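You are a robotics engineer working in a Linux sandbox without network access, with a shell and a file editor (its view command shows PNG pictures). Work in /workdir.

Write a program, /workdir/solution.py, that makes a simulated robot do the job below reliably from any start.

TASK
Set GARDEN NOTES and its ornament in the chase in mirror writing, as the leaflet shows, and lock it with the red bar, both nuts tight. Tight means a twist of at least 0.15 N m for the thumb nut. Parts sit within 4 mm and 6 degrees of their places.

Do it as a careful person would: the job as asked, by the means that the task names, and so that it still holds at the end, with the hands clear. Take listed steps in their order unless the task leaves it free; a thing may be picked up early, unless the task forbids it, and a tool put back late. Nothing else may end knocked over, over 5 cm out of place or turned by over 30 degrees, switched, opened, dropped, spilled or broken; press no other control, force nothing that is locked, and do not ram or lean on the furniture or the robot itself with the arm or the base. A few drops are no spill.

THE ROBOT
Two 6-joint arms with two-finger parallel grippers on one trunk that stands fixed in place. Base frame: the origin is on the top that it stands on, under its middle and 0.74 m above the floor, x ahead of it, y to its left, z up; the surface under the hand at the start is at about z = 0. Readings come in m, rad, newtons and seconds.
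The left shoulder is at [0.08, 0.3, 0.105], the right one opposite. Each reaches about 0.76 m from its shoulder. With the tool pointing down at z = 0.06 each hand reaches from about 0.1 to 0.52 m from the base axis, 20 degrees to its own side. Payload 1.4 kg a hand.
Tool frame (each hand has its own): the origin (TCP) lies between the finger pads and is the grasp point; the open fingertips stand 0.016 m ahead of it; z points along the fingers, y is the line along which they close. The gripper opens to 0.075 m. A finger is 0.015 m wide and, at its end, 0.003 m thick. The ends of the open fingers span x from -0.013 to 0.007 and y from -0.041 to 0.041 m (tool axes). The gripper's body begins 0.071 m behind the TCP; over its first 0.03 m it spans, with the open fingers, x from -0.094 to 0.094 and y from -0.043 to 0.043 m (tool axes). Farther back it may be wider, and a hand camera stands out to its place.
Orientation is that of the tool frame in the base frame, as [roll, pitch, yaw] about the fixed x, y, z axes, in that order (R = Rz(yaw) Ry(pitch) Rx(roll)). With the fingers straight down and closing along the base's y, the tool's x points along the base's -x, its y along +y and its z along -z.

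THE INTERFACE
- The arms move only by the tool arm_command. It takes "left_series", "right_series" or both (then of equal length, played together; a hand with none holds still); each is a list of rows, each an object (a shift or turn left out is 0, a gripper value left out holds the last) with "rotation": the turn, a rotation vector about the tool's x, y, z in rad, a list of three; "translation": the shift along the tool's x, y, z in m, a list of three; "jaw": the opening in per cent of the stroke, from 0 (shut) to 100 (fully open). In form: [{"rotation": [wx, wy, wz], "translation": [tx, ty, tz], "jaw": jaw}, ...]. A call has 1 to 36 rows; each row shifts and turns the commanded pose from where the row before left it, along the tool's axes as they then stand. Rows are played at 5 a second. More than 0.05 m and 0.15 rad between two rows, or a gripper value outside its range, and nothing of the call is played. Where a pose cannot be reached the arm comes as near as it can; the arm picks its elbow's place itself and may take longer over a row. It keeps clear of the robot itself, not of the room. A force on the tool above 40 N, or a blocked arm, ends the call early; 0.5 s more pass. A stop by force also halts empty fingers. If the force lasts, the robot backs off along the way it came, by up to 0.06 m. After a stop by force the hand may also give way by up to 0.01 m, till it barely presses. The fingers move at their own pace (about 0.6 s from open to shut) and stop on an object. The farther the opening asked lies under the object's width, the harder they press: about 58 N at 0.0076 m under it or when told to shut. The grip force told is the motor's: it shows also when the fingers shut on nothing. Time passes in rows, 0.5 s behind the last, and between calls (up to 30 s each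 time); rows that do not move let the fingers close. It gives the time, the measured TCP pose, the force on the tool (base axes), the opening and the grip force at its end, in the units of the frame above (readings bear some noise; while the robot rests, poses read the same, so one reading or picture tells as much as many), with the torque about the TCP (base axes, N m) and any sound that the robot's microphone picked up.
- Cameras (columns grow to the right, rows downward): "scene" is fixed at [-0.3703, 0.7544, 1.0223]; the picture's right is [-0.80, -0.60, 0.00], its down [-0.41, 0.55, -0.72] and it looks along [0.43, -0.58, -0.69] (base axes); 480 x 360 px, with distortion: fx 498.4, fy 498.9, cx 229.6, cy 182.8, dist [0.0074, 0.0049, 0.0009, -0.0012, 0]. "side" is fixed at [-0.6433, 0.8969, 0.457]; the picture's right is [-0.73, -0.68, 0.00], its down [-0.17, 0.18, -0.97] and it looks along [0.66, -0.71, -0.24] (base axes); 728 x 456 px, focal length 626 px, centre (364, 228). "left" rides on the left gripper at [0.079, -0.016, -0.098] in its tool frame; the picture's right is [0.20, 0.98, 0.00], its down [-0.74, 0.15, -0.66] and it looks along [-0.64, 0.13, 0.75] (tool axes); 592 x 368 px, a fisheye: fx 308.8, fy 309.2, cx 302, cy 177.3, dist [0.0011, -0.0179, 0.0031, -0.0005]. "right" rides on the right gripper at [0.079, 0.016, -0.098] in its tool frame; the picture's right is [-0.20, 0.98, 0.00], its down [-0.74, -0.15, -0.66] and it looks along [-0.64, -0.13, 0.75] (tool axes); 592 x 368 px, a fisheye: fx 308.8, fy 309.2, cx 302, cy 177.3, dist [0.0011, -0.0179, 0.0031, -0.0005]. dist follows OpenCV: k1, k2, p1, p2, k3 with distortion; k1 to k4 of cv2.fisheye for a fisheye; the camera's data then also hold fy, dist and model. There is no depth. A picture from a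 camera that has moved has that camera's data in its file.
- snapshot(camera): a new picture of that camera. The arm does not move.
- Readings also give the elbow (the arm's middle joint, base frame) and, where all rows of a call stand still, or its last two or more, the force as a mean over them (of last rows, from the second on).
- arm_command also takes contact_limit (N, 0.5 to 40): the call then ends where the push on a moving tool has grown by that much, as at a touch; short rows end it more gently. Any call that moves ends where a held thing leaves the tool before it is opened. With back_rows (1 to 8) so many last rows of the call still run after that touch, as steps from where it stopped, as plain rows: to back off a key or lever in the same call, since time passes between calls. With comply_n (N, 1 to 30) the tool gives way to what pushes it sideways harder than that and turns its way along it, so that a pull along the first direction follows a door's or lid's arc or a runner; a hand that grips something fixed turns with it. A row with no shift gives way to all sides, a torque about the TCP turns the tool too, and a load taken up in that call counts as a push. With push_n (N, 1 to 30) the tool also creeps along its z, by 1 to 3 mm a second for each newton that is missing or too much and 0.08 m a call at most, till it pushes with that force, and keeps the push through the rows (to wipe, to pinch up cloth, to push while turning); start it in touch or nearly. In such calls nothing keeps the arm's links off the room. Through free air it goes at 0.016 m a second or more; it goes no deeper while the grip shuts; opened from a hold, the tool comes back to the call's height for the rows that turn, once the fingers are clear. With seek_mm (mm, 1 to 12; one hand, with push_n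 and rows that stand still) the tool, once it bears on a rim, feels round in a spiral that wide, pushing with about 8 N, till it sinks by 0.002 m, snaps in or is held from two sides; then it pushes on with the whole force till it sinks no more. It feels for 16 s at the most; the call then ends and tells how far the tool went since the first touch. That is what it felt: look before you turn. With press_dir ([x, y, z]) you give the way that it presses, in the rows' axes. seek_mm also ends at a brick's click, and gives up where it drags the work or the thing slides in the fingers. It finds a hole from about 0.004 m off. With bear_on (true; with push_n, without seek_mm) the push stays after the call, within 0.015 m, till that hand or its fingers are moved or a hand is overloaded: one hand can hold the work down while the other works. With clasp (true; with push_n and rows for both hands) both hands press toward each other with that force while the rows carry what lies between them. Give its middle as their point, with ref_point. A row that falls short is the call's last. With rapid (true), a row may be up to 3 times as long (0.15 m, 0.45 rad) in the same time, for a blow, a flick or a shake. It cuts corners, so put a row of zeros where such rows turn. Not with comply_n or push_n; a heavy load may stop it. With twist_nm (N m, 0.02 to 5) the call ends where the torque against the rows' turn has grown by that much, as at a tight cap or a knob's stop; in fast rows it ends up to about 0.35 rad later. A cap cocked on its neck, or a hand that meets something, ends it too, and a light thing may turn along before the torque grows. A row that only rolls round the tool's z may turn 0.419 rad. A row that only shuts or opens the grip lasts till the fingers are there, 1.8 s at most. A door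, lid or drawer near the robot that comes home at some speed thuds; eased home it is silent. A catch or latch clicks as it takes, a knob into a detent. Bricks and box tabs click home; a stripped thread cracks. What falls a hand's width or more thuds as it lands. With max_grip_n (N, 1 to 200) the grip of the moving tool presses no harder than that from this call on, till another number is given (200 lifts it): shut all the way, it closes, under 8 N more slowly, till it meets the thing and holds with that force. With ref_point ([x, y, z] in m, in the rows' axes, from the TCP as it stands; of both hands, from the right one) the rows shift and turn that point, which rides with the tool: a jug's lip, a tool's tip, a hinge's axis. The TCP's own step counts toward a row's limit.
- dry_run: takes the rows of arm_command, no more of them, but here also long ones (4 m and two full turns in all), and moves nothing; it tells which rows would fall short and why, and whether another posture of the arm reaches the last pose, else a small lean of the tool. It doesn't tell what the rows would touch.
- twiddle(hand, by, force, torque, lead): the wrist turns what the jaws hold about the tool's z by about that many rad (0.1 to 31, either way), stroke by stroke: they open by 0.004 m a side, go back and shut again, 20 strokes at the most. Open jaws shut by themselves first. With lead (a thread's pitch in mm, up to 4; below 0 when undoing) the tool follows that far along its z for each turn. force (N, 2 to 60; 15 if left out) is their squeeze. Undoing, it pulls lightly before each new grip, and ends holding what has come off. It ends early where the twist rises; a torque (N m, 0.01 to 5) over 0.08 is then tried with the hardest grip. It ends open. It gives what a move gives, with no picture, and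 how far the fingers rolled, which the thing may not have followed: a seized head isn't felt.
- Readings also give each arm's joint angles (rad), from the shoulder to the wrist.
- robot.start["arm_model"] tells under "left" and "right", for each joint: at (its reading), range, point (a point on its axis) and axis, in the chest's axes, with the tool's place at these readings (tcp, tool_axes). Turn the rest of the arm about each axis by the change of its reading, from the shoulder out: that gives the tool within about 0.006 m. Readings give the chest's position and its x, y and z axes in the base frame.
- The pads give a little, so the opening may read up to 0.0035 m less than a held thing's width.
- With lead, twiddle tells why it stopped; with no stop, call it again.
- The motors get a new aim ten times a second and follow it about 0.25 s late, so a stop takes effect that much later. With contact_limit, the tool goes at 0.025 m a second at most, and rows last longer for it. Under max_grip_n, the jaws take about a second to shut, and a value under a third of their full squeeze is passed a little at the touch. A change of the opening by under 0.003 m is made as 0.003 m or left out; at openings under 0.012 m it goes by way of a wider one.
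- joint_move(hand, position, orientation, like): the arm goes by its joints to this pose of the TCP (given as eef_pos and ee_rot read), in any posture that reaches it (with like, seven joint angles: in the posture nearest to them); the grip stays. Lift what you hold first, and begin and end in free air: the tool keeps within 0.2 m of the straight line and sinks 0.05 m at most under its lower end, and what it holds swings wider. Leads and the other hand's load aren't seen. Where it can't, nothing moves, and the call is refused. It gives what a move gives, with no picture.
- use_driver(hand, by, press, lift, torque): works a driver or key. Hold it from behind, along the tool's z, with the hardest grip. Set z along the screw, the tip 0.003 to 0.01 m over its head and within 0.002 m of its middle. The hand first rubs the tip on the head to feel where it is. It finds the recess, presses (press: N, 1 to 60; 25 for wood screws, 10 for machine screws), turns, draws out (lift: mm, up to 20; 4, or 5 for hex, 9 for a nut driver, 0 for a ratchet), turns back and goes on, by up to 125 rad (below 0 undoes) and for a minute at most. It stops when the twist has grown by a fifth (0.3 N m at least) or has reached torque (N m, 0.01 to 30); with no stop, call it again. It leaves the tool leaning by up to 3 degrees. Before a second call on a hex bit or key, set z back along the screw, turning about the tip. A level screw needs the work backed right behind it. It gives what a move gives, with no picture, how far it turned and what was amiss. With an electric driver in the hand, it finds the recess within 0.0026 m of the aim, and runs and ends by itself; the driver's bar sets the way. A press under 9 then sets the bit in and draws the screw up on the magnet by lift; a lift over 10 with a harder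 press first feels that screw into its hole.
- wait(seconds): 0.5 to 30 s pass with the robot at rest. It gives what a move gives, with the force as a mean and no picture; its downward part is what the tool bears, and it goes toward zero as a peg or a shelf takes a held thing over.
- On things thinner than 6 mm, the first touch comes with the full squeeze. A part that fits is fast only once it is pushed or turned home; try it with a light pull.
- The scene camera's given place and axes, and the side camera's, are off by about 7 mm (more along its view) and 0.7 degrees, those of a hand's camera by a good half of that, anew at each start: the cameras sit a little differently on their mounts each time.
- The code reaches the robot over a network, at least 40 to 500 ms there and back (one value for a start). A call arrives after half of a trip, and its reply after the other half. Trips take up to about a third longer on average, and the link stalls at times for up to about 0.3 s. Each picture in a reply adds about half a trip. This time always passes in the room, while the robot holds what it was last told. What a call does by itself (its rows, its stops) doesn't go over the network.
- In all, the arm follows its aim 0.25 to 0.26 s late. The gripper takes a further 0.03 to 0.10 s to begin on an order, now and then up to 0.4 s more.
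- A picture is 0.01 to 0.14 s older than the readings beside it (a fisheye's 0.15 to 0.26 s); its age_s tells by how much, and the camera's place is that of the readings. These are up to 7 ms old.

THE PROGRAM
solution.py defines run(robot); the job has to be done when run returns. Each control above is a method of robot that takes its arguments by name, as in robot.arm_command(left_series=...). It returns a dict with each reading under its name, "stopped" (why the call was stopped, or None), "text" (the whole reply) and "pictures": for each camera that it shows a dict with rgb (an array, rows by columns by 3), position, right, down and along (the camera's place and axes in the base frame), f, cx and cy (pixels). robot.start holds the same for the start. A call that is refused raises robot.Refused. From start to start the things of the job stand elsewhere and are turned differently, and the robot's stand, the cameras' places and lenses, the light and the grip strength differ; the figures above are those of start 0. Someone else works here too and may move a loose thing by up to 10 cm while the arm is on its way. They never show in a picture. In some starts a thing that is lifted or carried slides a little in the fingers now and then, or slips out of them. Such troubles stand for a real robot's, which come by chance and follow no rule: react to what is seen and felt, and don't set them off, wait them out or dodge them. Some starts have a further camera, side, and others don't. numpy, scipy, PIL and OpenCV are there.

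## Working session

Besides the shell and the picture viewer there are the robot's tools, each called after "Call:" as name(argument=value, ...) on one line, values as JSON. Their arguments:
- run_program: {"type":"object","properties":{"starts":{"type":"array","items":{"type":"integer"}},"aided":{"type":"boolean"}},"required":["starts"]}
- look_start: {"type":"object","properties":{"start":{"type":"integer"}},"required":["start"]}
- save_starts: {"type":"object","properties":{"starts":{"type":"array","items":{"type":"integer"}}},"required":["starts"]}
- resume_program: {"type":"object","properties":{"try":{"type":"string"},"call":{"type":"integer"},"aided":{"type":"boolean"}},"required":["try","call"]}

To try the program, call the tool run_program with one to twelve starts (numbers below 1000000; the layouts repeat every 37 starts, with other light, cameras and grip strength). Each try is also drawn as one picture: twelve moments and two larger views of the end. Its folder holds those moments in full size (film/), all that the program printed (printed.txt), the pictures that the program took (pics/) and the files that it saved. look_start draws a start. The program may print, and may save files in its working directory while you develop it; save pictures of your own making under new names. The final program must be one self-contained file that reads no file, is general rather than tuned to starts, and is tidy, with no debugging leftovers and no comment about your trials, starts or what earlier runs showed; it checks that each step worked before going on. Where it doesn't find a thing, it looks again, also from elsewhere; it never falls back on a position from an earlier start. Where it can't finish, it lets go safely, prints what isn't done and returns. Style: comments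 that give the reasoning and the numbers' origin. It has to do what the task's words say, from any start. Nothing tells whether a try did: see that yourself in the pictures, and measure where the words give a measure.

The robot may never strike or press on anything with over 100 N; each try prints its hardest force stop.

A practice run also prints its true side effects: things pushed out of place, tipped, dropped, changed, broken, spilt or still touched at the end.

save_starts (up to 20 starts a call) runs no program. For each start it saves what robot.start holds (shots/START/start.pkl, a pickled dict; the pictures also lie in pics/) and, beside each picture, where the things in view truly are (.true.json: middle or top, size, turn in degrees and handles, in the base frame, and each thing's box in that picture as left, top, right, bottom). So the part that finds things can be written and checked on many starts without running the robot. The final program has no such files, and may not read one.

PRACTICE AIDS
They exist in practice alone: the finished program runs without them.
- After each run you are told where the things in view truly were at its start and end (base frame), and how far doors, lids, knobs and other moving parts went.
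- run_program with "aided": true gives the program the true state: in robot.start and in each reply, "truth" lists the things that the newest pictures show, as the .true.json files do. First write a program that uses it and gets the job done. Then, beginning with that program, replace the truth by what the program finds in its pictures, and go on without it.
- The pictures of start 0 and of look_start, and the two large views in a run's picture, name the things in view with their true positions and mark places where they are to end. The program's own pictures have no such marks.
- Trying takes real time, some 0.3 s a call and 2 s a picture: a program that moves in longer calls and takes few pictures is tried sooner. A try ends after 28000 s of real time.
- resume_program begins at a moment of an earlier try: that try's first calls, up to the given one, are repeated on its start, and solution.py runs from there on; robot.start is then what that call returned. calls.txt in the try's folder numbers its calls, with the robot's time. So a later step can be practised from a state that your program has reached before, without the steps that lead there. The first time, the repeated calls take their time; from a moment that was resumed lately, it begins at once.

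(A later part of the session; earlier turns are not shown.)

```bash
cd /workdir; cat src/a_head.py src/c_parts.py src/d_kin.py
```

```text
"""Set GARDEN NOTES and its leaf in the chase in mirror writing and lock it with the red bar.

The hands lie centimetres and degrees from where they are read, while a row of type has 2 mm of play.
So every hand picture is matched against models of the parts, and one filter learns from it both where
the parts are and how each arm errs. The last millimetre is left to the walls and the neighbours.

Lengths are in m and angles in rad, except in tables marked mm. A pose is a 4 x 4 matrix.
"""
import functools
import itertools
from collections import namedtuple

import cv2
import numpy as np
from scipy.spatial.transform import Rotation

MM = 1e-3
DEG = np.pi / 180
X, Y, Z = range(3)


class Trouble(Exception):
    """A step has not worked."""


# ---------------------------------------------------------------- poses

def shift(x=0.0, y=0.0, z=0.0):
    pose = np.eye(4)
    pose[:3, 3] = x, y, z
    return pose


def turn(axis, angle):
    pose = np.eye(4)
    i, j = (axis + 1) % 3, (axis + 2) % 3
    pose[i, i] = pose[j, j] = np.cos(angle)
    pose[j, i] = np.sin(angle)
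    pose[i, j] = -pose[j, i]
    return pose


def pose_of(step):
    """The pose for a shift and a rotation vector."""
    pose = shift(*step[:3])
    pose[:3, :3] = cv2.Rodrigues(np.array(step[3:], float))[0]
    return pose


def step_of(pose):
    """The shift and the rotation vector of a pose."""
    return np.r_[pose[:3, 3], Rotation.from_matrix(pose[:3, :3]).as_rotvec()]


def inverse(pose):
    back = np.eye(4)
    back[:3, :3] = pose[:3, :3].T
    back[:3, 3] = -pose[:3, 3] @ pose[:3, :3]
    return back


def apply(pose, points):
    return points @ pose[:3, :3].T + pose[:3, 3]


def yaw_of(pose):
    return np.arctan2(pose[1, 0], pose[0, 0])


def level(pose, height):
    """The pose of a part that is let go there and comes to lie flat."""
    return shift(*pose[:2, 3], height) @ turn(Z, yaw_of(pose))


def wrap(angle, period=2 * np.pi):
    return (angle + period / 2) % period - period / 2


def length(vectors):
    return np.linalg.norm(vectors, axis=-1)


WIDTH = dict(N=32, E=20, D=26, R=24, A=30, G=27, leaf=35, S=21, T=23, O=29)
BLOCK_LENGTH, BLOCK_BODY, BLOCK_TOP = 34, 20.4, 23.3
STICK_LENGTH, STICK_WIDTH, STICK_TOP = 160, 21, 12.8
BAR_WIDTH, BAR_TOP, BAR_HOLE = 24, 9.8, 3.4
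NUT_RADIUS, NUT_BOSS, NUT_TOP, NUT_HOLE = 11, 3.2, 12, 3.1
# The chase, from its middle: outer half sizes, inner faces of the side and head walls, where the side walls end.
CHASE_X, CHASE_Y, SIDE, HEAD, WALL_END = 91, 85.2, 80.9, 75.1, -56
FLOOR, WALL_TOP = 7.6, 17.2
STUD_X, STUD_Y, STUD_RADIUS, STUD_TOP = 55, -69, 3, 26.6

TABLE, WOOD, INK, STICK, RED, BRASS, PLATE, WALL, HOLE, OTHER = range(10)

# Pictures are balanced so that the table is grey. For each pair of materials (inside an outline, outside it),
# the mix of R, G, B that is higher inside. Mixes of colour, not of brightness, are blind to shadows and gloss.
YELLOWER, BRIGHTER, REDDER = np.array([3, 0, -2.1]), np.array([0.5, 0.5, 0.5]), np.array([1, -1.8, 0.3])
CONTRAST = np.zeros((10, 10, 3))
CONTRAST[(INK, PLATE, WALL), TABLE] = CONTRAST[INK, (WOOD, STICK)] = -YELLOWER
CONTRAST[np.ix_((WOOD, STICK, BRASS), (PLATE, WALL))] = YELLOWER
CONTRAST[np.ix_((INK, WALL), (PLATE,))] = -BRIGHTER
CONTRAST[STICK, TABLE] = 3.3, -3.7, 0
CONTRAST[RED, (TABLE, PLATE)] = REDDER
CONTRAST[RED, STICK] = 0.5, -2.5, 1.5
CONTRAST[BRASS, TABLE] = 0.5, 0.8, -1.8
CONTRAST[BRASS, RED] = 0, 1.8, -1.5
CONTRAST[HOLE, (RED, BRASS)] = -1.5, 0, 0


def rectangle(x0, x1, y0, y1):
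    return np.array([(x1, y1), (x0, y1), (x0, y0), (x1, y0)], float)


def circle(x, y, radius, corners=20):
    angles = np.arange(corners) * 2 * np.pi / corners
    return np.c_[x + radius * np.cos(angles), y + radius * np.sin(angles)]


class Prism:
    """An upright solid of one material, given in mm, with a point every so often along its outline."""

    def __init__(self, loops, foot, top, material, spacing):
        self.loops, self.material = loops, material
        starts = np.vstack(loops)
        sides = np.vstack([np.roll(loop, -1, 0) for loop in loops]) - starts
        self.low, self.high = np.r_[starts.min(0), foot] * MM, np.r_[starts.max(0), top] * MM
        self.plan = None
        if len(starts) > 4:
            self.plan = np.zeros(np.ceil(np.ptp(starts, axis=0) * 5)[::-1].astype(int) + 2, np.uint8)
            cv2.fillPoly(self.plan, [np.int32((loop - starts.min(0)) * 80) for loop in loops], 1, shift=4)
        counts = np.ceil(length(sides) / spacing).astype(int)
        self.side = np.repeat(np.arange(len(starts)), counts)
        self.share = np.concatenate([(np.arange(n) + 0.5) / n for n in counts])
        self.outline = (starts[self.side] + sides[self.side] * self.share[:, None]) * MM
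        self.tangent = (sides / length(sides)[:, None])[self.side]
        self.quarter = np.rint(np.arctan2(*self.tangent.T) / (np.pi / 2)) % 4

    def silhouette(self, eye):
        """Outline points, tangents and quarters: at the foot where the side faces the eye, else at the top.

        The plate's side mirrors the table, so its foot does not show."""
        facing = ((eye[:2] - self.outline) * self.tangent[:, ::-1]) @ [1, -1] > 0
        height = np.where(facing, self.low[Z], self.high[Z])
        k = ~facing if self.material == PLATE else slice(None)
        return np.c_[self.outline, height][k], np.c_[self.tangent, 0 * height][k], self.quarter[k]

    def hit(self, eye, rays):
        """How far each ray runs till it meets the prism."""
        a, b = (self.low - eye) / rays, (self.high - eye) / rays
        enter, leave = np.minimum(a, b).max(1), np.maximum(a, b).min(1)
        reach = np.where((0 < enter) & (enter < leave), enter, np.inf)
        k = np.flatnonzero(reach < np.inf)
        if self.plan is not None and len(k):
            steps = np.linspace(enter[k], leave[k], 7).T
            cells = np.rint((eye[:2] + steps[..., None] * rays[k, None, :2] - self.low[:2]) * 5000).astype(int)
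            reach[k] = np.where(self.plan[cells[..., 1], cells[..., 0]], steps, np.inf).min(1)
        return reach


def make_shapes():
    shapes = {}
    for kind, width in WIDTH.items():
        loops = [np.array([p.split(",") for p in loop.split()], float) for loop in GLYPHS[kind].split("|")]
        body = rectangle(-width / 2, width / 2, -BLOCK_LENGTH / 2, BLOCK_LENGTH / 2)
        shapes[kind] = [Prism([body], 0, BLOCK_BODY, WOOD, 3), Prism(loops, BLOCK_BODY, BLOCK_TOP, INK, 1.5)]
    half = STICK_LENGTH / 2
    shapes["stick"] = [Prism([rectangle(-half, half, -STICK_WIDTH / 2, STICK_WIDTH / 2)], 0, STICK_TOP, STICK, 3)]
    shapes["bar"] = [Prism([rectangle(-half, half, -BAR_WIDTH / 2, BAR_WIDTH / 2)], 0, BAR_TOP, RED, 3)]
    shapes["bar"] += [Prism([circle(x, 0, BAR_HOLE, 12)], BAR_TOP, BAR_TOP + 0.01, HOLE, 3) for x in (-STUD_X, STUD_X)]
    shapes["nut"] = [Prism([circle(0, 0, NUT_RADIUS, 28)], NUT_BOSS, NUT_TOP, BRASS, 3),
                     Prism([circle(0, 0, NUT_HOLE, 12)], NUT_TOP, NUT_TOP + 0.01, HOLE, 3)]
    walls = [(-CHASE_X, -SIDE, WALL_END, CHASE_Y), (SIDE, CHASE_X, WALL_END, CHASE_Y), (-SIDE, SIDE, HEAD, CHASE_Y)]
    shapes["chase"] = [Prism([rectangle(-CHASE_X, CHASE_X, -CHASE_Y, CHASE_Y)], 0, FLOOR, PLATE, 4)]
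    shapes["chase"] += [Prism([rectangle(*wall)], FLOOR, WALL_TOP, WALL, 4) for wall in walls]
    return shapes


SHAPES = make_shapes()
LONG = {"stick", "bar", "chase"}
# The turn after which a part is the same again.
PERIOD = {kind: np.pi if kind in ("N", "O", "stick", "bar") else 2 * np.pi for kind in SHAPES}
PERIOD["nut"] = DEG


# ---------------------------------------------------------------- the arms (from robot.start["arm_model"])

AXES = Z, Y, Y, Y, X, Z
LINKS = [shift(0.02, 0, 0), shift(0, 0, 0.264), shift(-0.06, 0, 0.245), shift(0, 0, 0.074), shift(),
         shift(0.044, 0, 0.1663)]
# The elbow is kept from stretching out (0.24), where it would hardly move the hand any more.
LOWEST = np.array([-2.58, -1.535, 0.5, -1.535, -1.535, -2.059])
HIGHEST = np.array([2.58, 2.059, 3.054, 1.535, 1.535, 2.059])
DOWN = turn(Y, np.pi)

# A finger as cross-sections (mm, fitted to its outline in the hand pictures): z, x from and to, y from and to,
# with y counted from the pad.
FINGER = np.array([[16, 0.2, 5.3, 0.3, 0.3], [15.6, -4.5, 6.7, 0.2, 2.7], [1.8, -16.7, 6.7, 0.1, 5.1],
                   [-12, -29.3, 6.8, 0.9, 7.5], [-21.7, -38, 7, 1.5, 11.4], [-43.7, -57.6, 7, 2.8, 20.6],
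                   [-54, -56.6, 7, 2.4, 24.8]]) * MM
TIP = 0.016
STROKE = 0.075


def chain(joints):
    """The frames of the six joints and of the tool, from the arm's foot."""
    frames = [np.eye(4)]
    for axis, angle, link in zip(AXES, joints, LINKS):
        frames.append(frames[-1] @ turn(axis, angle) @ link)
    return frames


def solve_joints(tool):
    """The joint angles for a tool pose from the arm's foot, elbow up, limits aside."""
    wrist = tool[:3, 3] - tool[:3, :3] @ LINKS[5][:3, 3]
    heading = np.arctan2(wrist[Y], wrist[X])
    m = turn(Z, -heading) @ tool
    pitch = np.arctan2(m[0, 2], m[2, 2]) % (2 * np.pi)
    out = np.hypot(wrist[X], wrist[Y]) - LINKS[0][X, 3] - LINKS[3][Z, 3] * np.sin(pitch)
    up = wrist[Z] - LINKS[3][Z, 3] * np.cos(pitch)
    upper, fore, crook = LINKS[1][Z, 3], length(LINKS[2][:3, 3]), np.arctan2(-LINKS[2][X, 3], LINKS[2][Z, 3])
    cosine = max(-1, min(1, (out ** 2 + up ** 2 - upper ** 2 - fore ** 2) / (2 * upper * fore)))
    bend = np.arccos(cosine)
    shoulder = np.arctan2(out, up) - np.arctan2(fore * np.sin(bend), upper + fore * cosine)
    return np.array([heading, shoulder, bend + crook, pitch - shoulder - bend - crook,
                     -np.arcsin(np.clip(m[1, 2], -1, 1)), np.arctan2(m[1, 0], m[1, 1])])


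def leeway(joints):
    """How far each joint is from its nearer limit."""
    return np.minimum(joints - LOWEST, HIGHEST - joints)


def weight_torques(frames):
    """The torques of the links' weights; rough masses will do, as each joint's give is learnt."""
    points = np.array([frame[:3, 3] for frame in frames])
    middles, masses = (points[1:-1] + points[2:]) / 2, np.array([1.5, 1.0, 0.5, 0.4, 0.75])
    torques = np.zeros(6)
    for j in range(1, 6):
        lever = masses[j - 1:] @ (middles[j - 1:] - points[j])
        torques[j] = 9.81 * (lever[X] * frames[j][Y, AXES[j]] - lever[Y] * frames[j][X, AXES[j]])
    return torques


def finger_corners(width):
    """Both fingers' cross-sections in the tool frame: finger, section, corner, xyz."""
    z, x0, x1, y0, y1 = FINGER.T
    return np.array([np.stack([np.c_[x, side * (width / 2 + y), z] for x, y in ((x0, y0), (x1, y0), (x1, y1), (x0, y1))], 1)
                     for side in (-1, 1)])


class ArmModel:
    """Where an arm's hand truly is, for what its motors read."""

    # The errors and how large each may be. The task gives 2 to 6 degrees and some millimetres in all. The slack is
    # what the rest can't explain, and holds only near the posture where it was seen. Blur shifts edges (pixels).
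    OFFSET, GIVE, FOOT, TOOL, SLACK, BLUR = slice(0, 6), slice(6, 12), slice(12, 18), slice(18, 24), slice(24, 30), 30
    SPREAD = np.r_[[0.02] * 3, [0.04] * 3, [0.005] * 3, [0.02] * 3, [0.01] * 5, 0.001,
                   [0.002] * 3, [0.007] * 3, [0.001] * 3, [0.005] * 3, 0.2]

    def __init__(self, name):
        self.name, self.sign = name, 1 if name == "right" else -1
        self.foot = shift(0.06, -0.3 * self.sign, 0.105)
        self.errors = np.zeros(len(self.SPREAD))
        # The camera's nominal place and axes, as the task gives them; the fingers' outline corrects them.
        along = np.array([-0.643, -0.133 * self.sign, 0.754])
        right = np.array([-0.203 * self.sign, 0.979, 0])
        self.mount = shift(0.0787, 0.0162 * self.sign, -0.0981)
        self.mount[:3, :3] = Rotation.from_matrix(np.c_[right, np.cross(along, right), along]).as_matrix()
        self.joints, self.width, self.seen_at = np.zeros(6), STROKE, np.zeros(6)

    def read(self, reply):
        angles = reply[self.name + "_joint angles"]
        self.joints = np.array([self.sign * angles[0], angles[1], angles[3], angles[4],
                                self.sign * (angles[5] - np.pi / 2), self.sign * angles[6]])
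        self.width = reply[self.name + "_gripper_width"]

    def nudge(self, step):
        self.errors = self.errors + step

    def frames_at(self, joints, errors):
        true = joints + errors[self.OFFSET] + errors[self.GIVE] * weight_torques(chain(joints))
        return self.foot @ pose_of(errors[self.FOOT]) @ np.array(chain(true))

    def tool_at(self, joints, errors=None):
        e = self.errors if errors is None else errors
        return self.frames_at(joints, e)[-1] @ pose_of(e[self.TOOL] + e[self.SLACK])

    def joints_for(self, tool):
        """What the motors must read for a true tool pose."""
        e = self.errors
        true = solve_joints(inverse(self.foot @ pose_of(e[self.FOOT])) @ tool @ inverse(pose_of(e[self.TOOL] + e[self.SLACK])))
        joints = true - e[self.OFFSET]
        return joints - e[self.GIVE] * weight_torques(chain(joints))

    @property
    def pose(self):
        return self.tool_at(self.joints)

    def sensitivity(self):
        """How the tool moves, in its own frame, with each error."""
        back = inverse(self.pose)
        return np.array([step_of(back @ self.tool_at(self.joints, self.errors + 1e-5 * e)) * 1e5
                         for e in np.eye(len(self.errors))]).T

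    def balls(self, joints):
        """The arm as balls (x, y, z, radius): 6 each for foot, upper arm and forearm, 2 for the wrist, then the hand."""
        frames = self.frames_at(joints, self.errors)
        foot, shoulder, elbow, crook, wrist = frames[:5, :3, 3]
        links = np.linspace([foot * [1, 1, 0.2], shoulder, elbow], [shoulder, elbow, crook], 6, axis=1).reshape(-1, 3)
        hand = np.array([(-44, 0, -115, 45), (-60, 0, -85, 45), (0, 0, -85, 45), (50, 0, -95, 40),
                         (85, 16 * self.sign, -110, 30), (-25, 30, -50, 35), (-25, -30, -50, 35), (-5, 0, -15, 30)]) * MM
        return np.c_[np.vstack([links, wrist, wrist - 0.06 * frames[4, :3, X], apply(frames[-1], hand[:, :3])]),
                     np.r_[[0.05] * 12, np.linspace(0.062, 0.038, 6), 0.036, 0.039, hand[:, 3]]]
```

```bash
cd /workdir; cat src/e_view.py src/f_world.py
```

```text
# ---------------------------------------------------------------- pictures

# Blur lets the brighter side of an edge grow, by about this many pixels into the dark faces of the type.
INK_BLUR = 0.35
# The table's colour under plain light. Pictures are divided by it, and then by each camera's own cast.
PALE_WOOD = np.array([1.21, 1, 0.72])


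class View:
    """One picture of a hand's camera."""

    def __init__(self, picture):
        self.focal, self.centre = np.array([picture["f"], picture["fy"]]), np.array([picture["cx"], picture["cy"]])
        self.distortion = np.r_[np.array(picture["dist"])[::-1], 1]
        self.rgb = (picture["rgb"] / PALE_WOOD).astype(np.float32)
        self.hidden = np.zeros(self.rgb.shape[:2], np.uint8)
        self.camera = np.eye(4)
        self.blurred = {}

    def project(self, points):
        """Pixels of points in the camera's frame, by the fisheye model."""
        off_axis = np.hypot(points[..., X], points[..., Y]) + 1e-12
        angle = np.arctan2(off_axis, points[..., Z])
        bent = angle * np.polyval(self.distortion, np.minimum(angle, 1.4) ** 2)
        return self.centre + self.focal * points[..., :2] * (bent / off_axis)[..., None]

    def rays(self, pixels):
        flat = (pixels - self.centre) / self.focal
        angle = bent = length(flat) + 1e-12
        for _ in range(4):
            angle = bent / np.polyval(self.distortion, angle ** 2)
        return np.concatenate([flat * (np.sin(angle) / bent)[..., None], np.cos(angle)[..., None]], -1)

    def slopes(self, points, normals):
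        """Pixels that the points move along the normals for each metre along the camera's axes."""
        here = self.project(points)
        return np.stack([((self.project(points + 1e-6 * e) - here) * normals).sum(1) for e in np.eye(3)], 1) * 1e6

    def edge_pixels(self, points, tangents):
        """Pixels and outward normals of outline points in the camera's frame."""
        pixels = self.project(points)
        along = self.project(points + 1e-5 * tangents) - pixels
        return pixels, along[:, ::-1] * [-1, 1] / (length(along)[:, None] + 1e-12)

    @staticmethod
    def pick(image, pixels, outside=0):
        pixels = np.float32(pixels)
        values = cv2.remap(image, pixels.reshape(len(pixels), -1, 2), None, cv2.INTER_LINEAR, borderValue=[outside] * 3)
        return values.reshape(pixels.shape[:-1] + image.shape[2:])

    def finger_mask(self, mount, width, scale=1):
        mask = np.zeros(np.array(self.hidden.shape) * scale, np.uint8)
        for sections in finger_corners(width):
            for near, far in zip(sections, sections[1:]):
                rings = np.linspace(near, far, 3)
                rings = np.concatenate([rings, (rings + np.roll(rings, 1, 1)) / 2], 1)
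                pixels = (self.project(apply(inverse(mount), rings)) + 0.5) * scale - 0.5
                for half in (pixels[:2], pixels[1:]):
                    cv2.fillConvexPoly(mask, cv2.convexHull(np.int32(half.reshape(-1, 2) * 8)), 1, shift=3)
        return mask

    def hide_robot(self, arm, arms=()):
        """Mark the fingers, the gripper's body (the lowest rows), the arms and the lens's dark corners."""
        hidden = self.finger_mask(arm.mount, arm.width)
        rows, columns = np.indices(hidden.shape)
        hidden[(rows > 300) | (np.hypot(columns - self.centre[0], rows - self.centre[1]) > 295)] = 1
        for other in arms:
            balls = other.balls(other.joints)[:12 if other is arm else None]
            for point, radius in zip(apply(inverse(arm.pose @ arm.mount), balls[:, :3]), balls[:, 3]):
                if point[Z] > 0:
                    size = self.focal[0] * np.arcsin(min(radius / length(point), 1))
                    cv2.circle(hidden, tuple(int(v) for v in self.project(point)), int(size), 1, -1)
        self.hidden = cv2.dilate(hidden, np.ones((7, 7), np.uint8))

    def shows(self, points, camera):
        """The pixels of a grid of points, and which of them show well from this camera pose.

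        Beyond 55 degrees from the vertical parts hide too much of themselves, and beyond 0.42 m they are too small."""
        pixels, rays = self.project(apply(inverse(camera), points)), points - camera[:3, 3]
        near = length(rays) < np.minimum(0.42, -rays[..., Z] / np.cos(55 * DEG))
        return pixels, near & (self.pick(self.hidden, pixels, 1) == 0)

    def cast_over(self, points):
        """The commonest hue of these points on the table, if enough of them show."""
        pixels, good = self.shows(points, self.camera)
        colours = self.pick(cv2.blur(self.rgb, (3, 3)), pixels)[good] + 1
        hues, hue = colours / colours[:, 1:2], np.ones(3)
        for window in (0.14, 0.07, 0.04):
            near = np.abs(hues - hue).max(1) < window
            if near.sum() < 150:
                return []
            hue = np.median(hues[near], 0)
        return [hue]

    def paint_over(self, y):
        """Give the wall beyond this y the table's hue, so that parts stand out from both alike."""
        eye, rows, columns = self.camera[:3, 3], *np.indices(self.hidden.shape)[:, 2::4, 2::4]
        rays = self.rays(np.stack([columns, rows], -1)) @ self.camera[:3, :3].T
        beyond = np.uint8(rays[..., Y] * eye[Z] < np.minimum(0, rays[..., Z]) * (eye[Y] - y))
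        r, g, b = cv2.split(self.rgb)
        grey = (cv2.resize(beyond, self.hidden.shape[::-1]) > 0) & (b > r)
        self.rgb[grey] = g[grey, None]

    def find_edges(self, pixels, normals, contrasts, reach):
        """Along each normal, within reach pixels: the offset of the best drop in contrast, and its steepness."""
        blur = max(0.6, reach / 8)
        if blur not in self.blurred:
            self.blurred[blur] = cv2.GaussianBlur(self.rgb, (0, 0), blur)
        step = max(0.5, reach / 12)
        offsets = np.arange(-reach - 2 * step, reach + 2.01 * step, step)
        colours = self.pick(self.blurred[blur], pixels[:, None] + normals[:, None] * offsets[:, None])
        profile = (colours * contrasts[:, None]).sum(-1) / (colours.mean((1, 2))[:, None] + 10)
        drop = (profile[:, :-2] - profile[:, 2:]) / (2 * step) * max(1, blur)
        before, peak, after, offsets = drop[:, :-2], drop[:, 1:-1], drop[:, 2:], offsets[2:-2]
        steep = np.where((peak >= before) & (peak >= after), peak, 0)
        best = np.arange(len(pixels)), (steep * np.exp(-0.5 * (offsets / reach) ** 2)).argmax(1)
        fine = 0.5 * (before - after)[best] / np.minimum((before - 2 * peak + after)[best], -1e-9)
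        return offsets[best[1]] + step * np.clip(fine, -0.5, 0.5), steep[best]


def edge_weights(offsets, steepness, reach):
    """Faint edges count less (a clear one drops by 0.12 a pixel), and so do those far from the model."""
    return np.clip(steepness / 0.12, 0, 1) / np.hypot(1, offsets / max(reach / 3, 0.7)) / max(1, reach / 2)


def fit_mount(arm, views):
    """Correct the camera's place on the hand from the outline of the open fingers."""
    corners = finger_corners(STROKE)[:, :-1]
    starts = np.vstack([corners[:, :-1].reshape(-1, 3), corners[:, 0].reshape(-1, 3)])
    ends = np.vstack([corners[:, 1:].reshape(-1, 3), np.roll(corners[:, 0], 1, 1).reshape(-1, 3)])
    counts = np.ceil(length(ends - starts) / 0.0015).astype(int)
    points = np.vstack([a + np.outer(np.arange(n) + 0.5, b - a) / n for a, b, n in zip(starts, ends, counts) if n])
    tangents = np.repeat(ends - starts, counts, 0)
    spread, total, agree = np.r_[[0.0035] * 3, [0.005] * 3], np.zeros(6), 0
    for reach in (24, 24, 16, 12, 8, 5, 3, 2, 2):
        seen = apply(inverse(arm.mount), points)
        pixels, normals = views[0].edge_pixels(seen, tangents @ arm.mount[:3, :3])
        mask = views[0].finger_mask(arm.mount, STROKE, 4)
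        covered = {d: View.pick(mask, (pixels + d * normals + 0.5) * 4 - 0.5) > 0 for d in (-3, -1, 1, 3)}
        k = (covered[1] != covered[-1]) & ~(covered[3] & covered[-3]) & (pixels[:, 1] < 300)
        seen, pixels, normals = seen[k], pixels[k], normals[k] * np.where(covered[1][k], -1, 1)[:, None]
        slopes = views[0].slopes(seen, normals)
        rows = np.tile(-np.c_[slopes, np.cross(seen, slopes)], (len(views), 1))
        darker = np.tile([-1.2, -0.3, 0.5], (len(seen), 1))
        offsets, steepness = np.hstack([view.find_edges(pixels, normals, darker, reach) for view in views])
        weights = edge_weights(offsets, steepness, reach)
        rows *= weights[:, None]
        step = np.linalg.solve(rows.T @ rows + np.diag(spread ** -2), rows.T @ (offsets * weights) - total / spread ** 2)
        arm.mount, total = arm.mount @ pose_of(step), total + step
        agree = np.mean((np.abs(offsets) < 0.7) & (steepness > 0.05))
    return agree


# ---------------------------------------------------------------- tracking

def lying(place, angle):
    """The uncertainty of a part that lies flat."""
    return np.array([place, place, 0.0002, 0.003, 0.003, angle])


def sliding(place, angle):
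    """The uncertainty that a push along the table adds."""
    return np.array([place, place, 0, 0, 0, angle])


class Thing:
    """A part, with its pose in the frame of what carries it: the table (None), the chase or a hand."""

    def __init__(self, kind, local, parent=None):
        self.kind, self.local, self.parent = kind, local, parent
        self.shown, self.support = 0, 0.0
        self.seen_from = []
        self.outline = sum(len(prism.outline) for prism in SHAPES[kind] if prism.material != WOOD)

    @property
    def pose(self):
        return self.local if self.parent is None else self.parent.pose @ self.local

    def nudge(self, step):
        self.local = self.local @ pose_of(step)

    @property
    def confirmed(self):
        """Did the last picture show enough of its outline, and where the model has it?"""
        return self.shown >= 12 and self.support > 0.5

    @property
    def sure(self):
        """Seen well from two places 4 cm apart; a part in one of the leaflet's drawings would not keep its place."""
        return len(self.seen_from) > 1 and length(np.ptp(self.seen_from, axis=0)) > 0.04


def carry_over(pose):
    """Turns a small step of a frame into the step of another frame that is fixed to it at this pose."""
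    back = pose[:3, :3].T
    return np.block([[back, back @ np.cross(pose[:3, 3], np.eye(3))], [np.zeros((3, 3)), back]])


def cast(things, poses, rays):
    """For rays from the camera, with the things' poses in its frame: reach, material and index of what is met."""
    reach, material, owner = np.full(len(rays), np.inf), np.full(len(rays), TABLE), np.full(len(rays), -1)
    for index, (thing, pose) in enumerate(zip(things, poses)):
        eye, local = inverse(pose)[:3, 3], rays @ pose[:3, :3] + 1e-12
        size = length(SHAPES[thing.kind][0].high) + 0.003
        k = np.flatnonzero(eye @ eye - (local @ eye) ** 2 < size ** 2)
        for prism in SHAPES[thing.kind] if len(k) else ():
            met = prism.hit(eye, local[k])
            nearer = met < reach[k]
            reach[k[nearer]], material[k[nearer]], owner[k[nearer]] = met[nearer], prism.material, index
    return reach, material, owner


class Edges:
    """The points of the things' outlines that a picture should show, and what it shows there."""

    def __init__(self, view, things, poses, reach, blur=INK_BLUR):
        rows = []
        for index, (thing, pose) in enumerate(zip(things, poses)):
            for prism in SHAPES[thing.kind]:
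                points, tangents, quarters = prism.silhouette(inverse(pose)[:3, 3])
                labels = np.tile((index, prism.material), (len(points), 1))
                rows.append(np.c_[apply(pose, points), tangents @ pose[:3, :3].T, labels, quarters])
        rows = np.vstack(rows)
        pixels, normals = view.edge_pixels(rows[:, :3], rows[:, 3:6])
        k = np.flatnonzero(View.pick(view.hidden, pixels[:, None] + [[-3], [3]] * normals[:, None], 1).max(1) == 0)
        probes = np.vstack([pixels[k] + d * normals[k] for d in (-1.5, 1.5)])
        depth, material, met = (a.reshape(2, -1) for a in cast(things, poses, view.rays(probes)))
        owner, inside, quarter = rows[k, 6:].astype(int).T
        contrasts = CONTRAST[inside, material[1]]
        clear = (met[0] == owner) & (material[0] == inside) & contrasts.any(1) & (depth.min(0) > length(rows[k, :3]) - 0.015)
        k = k[clear]
        self.points, self.pixels, self.normals = rows[k, :3], pixels[k], normals[k]
        self.owner, self.quarter, self.inky = owner[clear], quarter[clear], inside[clear] == INK
        self.offsets = self.steepness = np.zeros(0)
        if len(k):
            self.offsets, self.steepness = view.find_edges(self.pixels, self.normals, contrasts[clear], reach)
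        self.offsets = self.offsets + blur * self.inky
        self.weights = edge_weights(self.offsets, self.steepness, reach)
        self.slopes = view.slopes(self.points, self.normals)

    def support(self, index):
        """How well a thing's outline is found, from 0 to 1: in all, and on each of its sides that shows.

        An edge may be 1.2 pixels off, or 0.6 mm where that is more."""
        own = self.owner == index
        allowed = np.maximum(1.2, 0.0006 * length(self.slopes[own]))
        fit = np.exp(-(self.offsets[own] / allowed) ** 2) * np.clip(self.steepness[own] / 0.06, 0, 1)
        sides = {q: fit[self.quarter[own] == q].mean() for q in range(4) if np.sum(self.quarter[own] == q) >= 4}
        return (fit.mean() if sides else 0.0), sides


class World:
    """A Kalman filter over both arms' errors and all parts' poses."""

    def __init__(self, arms):
        self.arms, self.things = list(arms), []
        self.covariance = np.diag(np.concatenate([arm.SPREAD for arm in arms]) ** 2)

    def span(self, node):
        size = len(ArmModel.SPREAD)
        if node in self.arms:
            return np.arange(size) + size * self.arms.index(node)
        return np.arange(6) + size * len(self.arms) + 6 * self.things.index(node)

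    def add(self, thing, spread):
        self.things.append(thing)
        self.covariance = np.pad(self.covariance, (0, 6))
        self.loosen(thing, spread)

    def remove(self, thing):
        span = self.span(thing)
        self.covariance = np.delete(np.delete(self.covariance, span, 0), span, 1)
        self.things.remove(thing)

    def loosen(self, thing, spread):
        span = self.span(thing)
        self.covariance[span, span] += np.square(spread)

    def put(self, thing, parent, local, spread):
        """The thing now rides on parent, and only this is known of its pose."""
        self.remove(thing)
        thing.parent, thing.local = parent, local
        self.add(thing, spread)

    def age_slack(self, arm):
        """The slack is forgotten over about 0.3 rad of joint travel, and in part by any move."""
        kept = 0.9 * np.exp(-length(arm.joints - arm.seen_at) / 0.3)
        span = self.span(arm)[arm.SLACK]
        arm.errors[arm.SLACK] *= kept
        self.covariance[span] *= kept
        self.covariance[:, span] *= kept
        self.covariance[span, span] += (1 - kept ** 2) * arm.SPREAD[arm.SLACK] ** 2
        arm.seen_at = arm.joints

    def poses_in(self, arm):
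        back = inverse(arm.pose @ arm.mount)
        return [back @ thing.pose for thing in self.things]

    def rows(self, arm, sensitivity, poses, points, slopes, owner):
        """How the pixel measures of points on the things change with the filter's state."""
        rows = np.zeros((len(points), len(self.covariance)))
        for index in np.unique(owner):
            k, thing = np.flatnonzero(owner == index), self.things[index]
            local = slopes[k] @ poses[index][:3, :3]
            own = np.c_[local, np.cross(apply(inverse(poses[index]), points[k]), local)]
            rows[np.ix_(k, self.span(thing))] = own
            if thing.parent in self.things:
                rows[np.ix_(k, self.span(thing.parent))] = own @ carry_over(thing.local)
            if thing.parent is not arm:
                rows[np.ix_(k, self.span(arm))] = -own @ carry_over(arm.mount @ poses[index]) @ sensitivity
        return rows

    def update(self, arm, view, reaches, sightings=()):
        """Fit arm and things to the picture's edges, from coarse to fine. Sightings (thing, point on it, pixel)
        only lead the fit near enough to begin."""
        if not self.things:
            return
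        sensitivity, prior = arm.sensitivity(), np.linalg.inv(self.covariance)
        total, blur = np.zeros(len(prior)), self.span(arm)[arm.BLUR]

        def solve(rows, offsets, weights):
            rows = rows * weights[:, None]
            information = prior + rows.T @ rows
            step = np.linalg.solve(information, rows.T @ (offsets * weights) - prior @ total)
            total[:] += step
            for node in self.arms + self.things:
                node.nudge(step[self.span(node)])
            return information

        for tolerance in (30, 10, 4, 2) if sightings else ():
            poses = self.poses_in(arm)
            owner = np.repeat([self.things.index(thing) for thing, _, _ in sightings], 2)
            points = np.array([apply(poses[i], point) for i, (_, point, _) in zip(owner[::2], sightings)])
            offsets = np.array([pixel for _, _, pixel in sightings]) - view.project(points)
            points = np.repeat(points, 2, 0)
            slopes = view.slopes(points, np.tile(np.eye(2), (len(sightings), 1)))
            solve(self.rows(arm, sensitivity, poses, points, slopes, owner), offsets.ravel(),
                  np.repeat(1 / np.hypot(1, length(offsets) / tolerance), 2))
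        information = prior
        for last, reach in zip([False] * len(reaches) + [True], [*reaches, 2]):
            poses = self.poses_in(arm)
            edges = Edges(view, self.things, poses, reach, INK_BLUR - arm.errors[arm.BLUR])
            for index, thing in enumerate(self.things if reach == 2 else ()):
                thing.shown, (thing.support, sides) = np.sum(edges.owner == index), edges.support(index)
                ends = [sides[q] for q in (0, 2) if q in sides]
                if ends and thing.kind in ("stick", "bar"):
                    # Misplaced lengthwise, it would still fit along its long sides.
                    thing.support = min(thing.support, 0.2 + 2 * max(ends))
                if last and not thing.confirmed:
                    edges.weights[edges.owner == index] = 0
            rows = self.rows(arm, sensitivity, poses, edges.points, edges.slopes, edges.owner)
            rows[:, blur] = edges.inky
            information = solve(rows, edges.offsets, edges.weights)
        covariance = np.linalg.inv(information)
        self.covariance = (covariance + covariance.T) / 2
        # Errors of the models are the same along an edge, so no picture may settle a part for good.
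        view.camera = arm.pose @ arm.mount
        for thing in self.things:
            if thing.confirmed:
                self.loosen(thing, sliding(0.0002, 0.0002 / length(SHAPES[thing.kind][0].high)))
                thing.seen_from += [view.camera[:3, 3]] * int(thing.support > 0.62)
```

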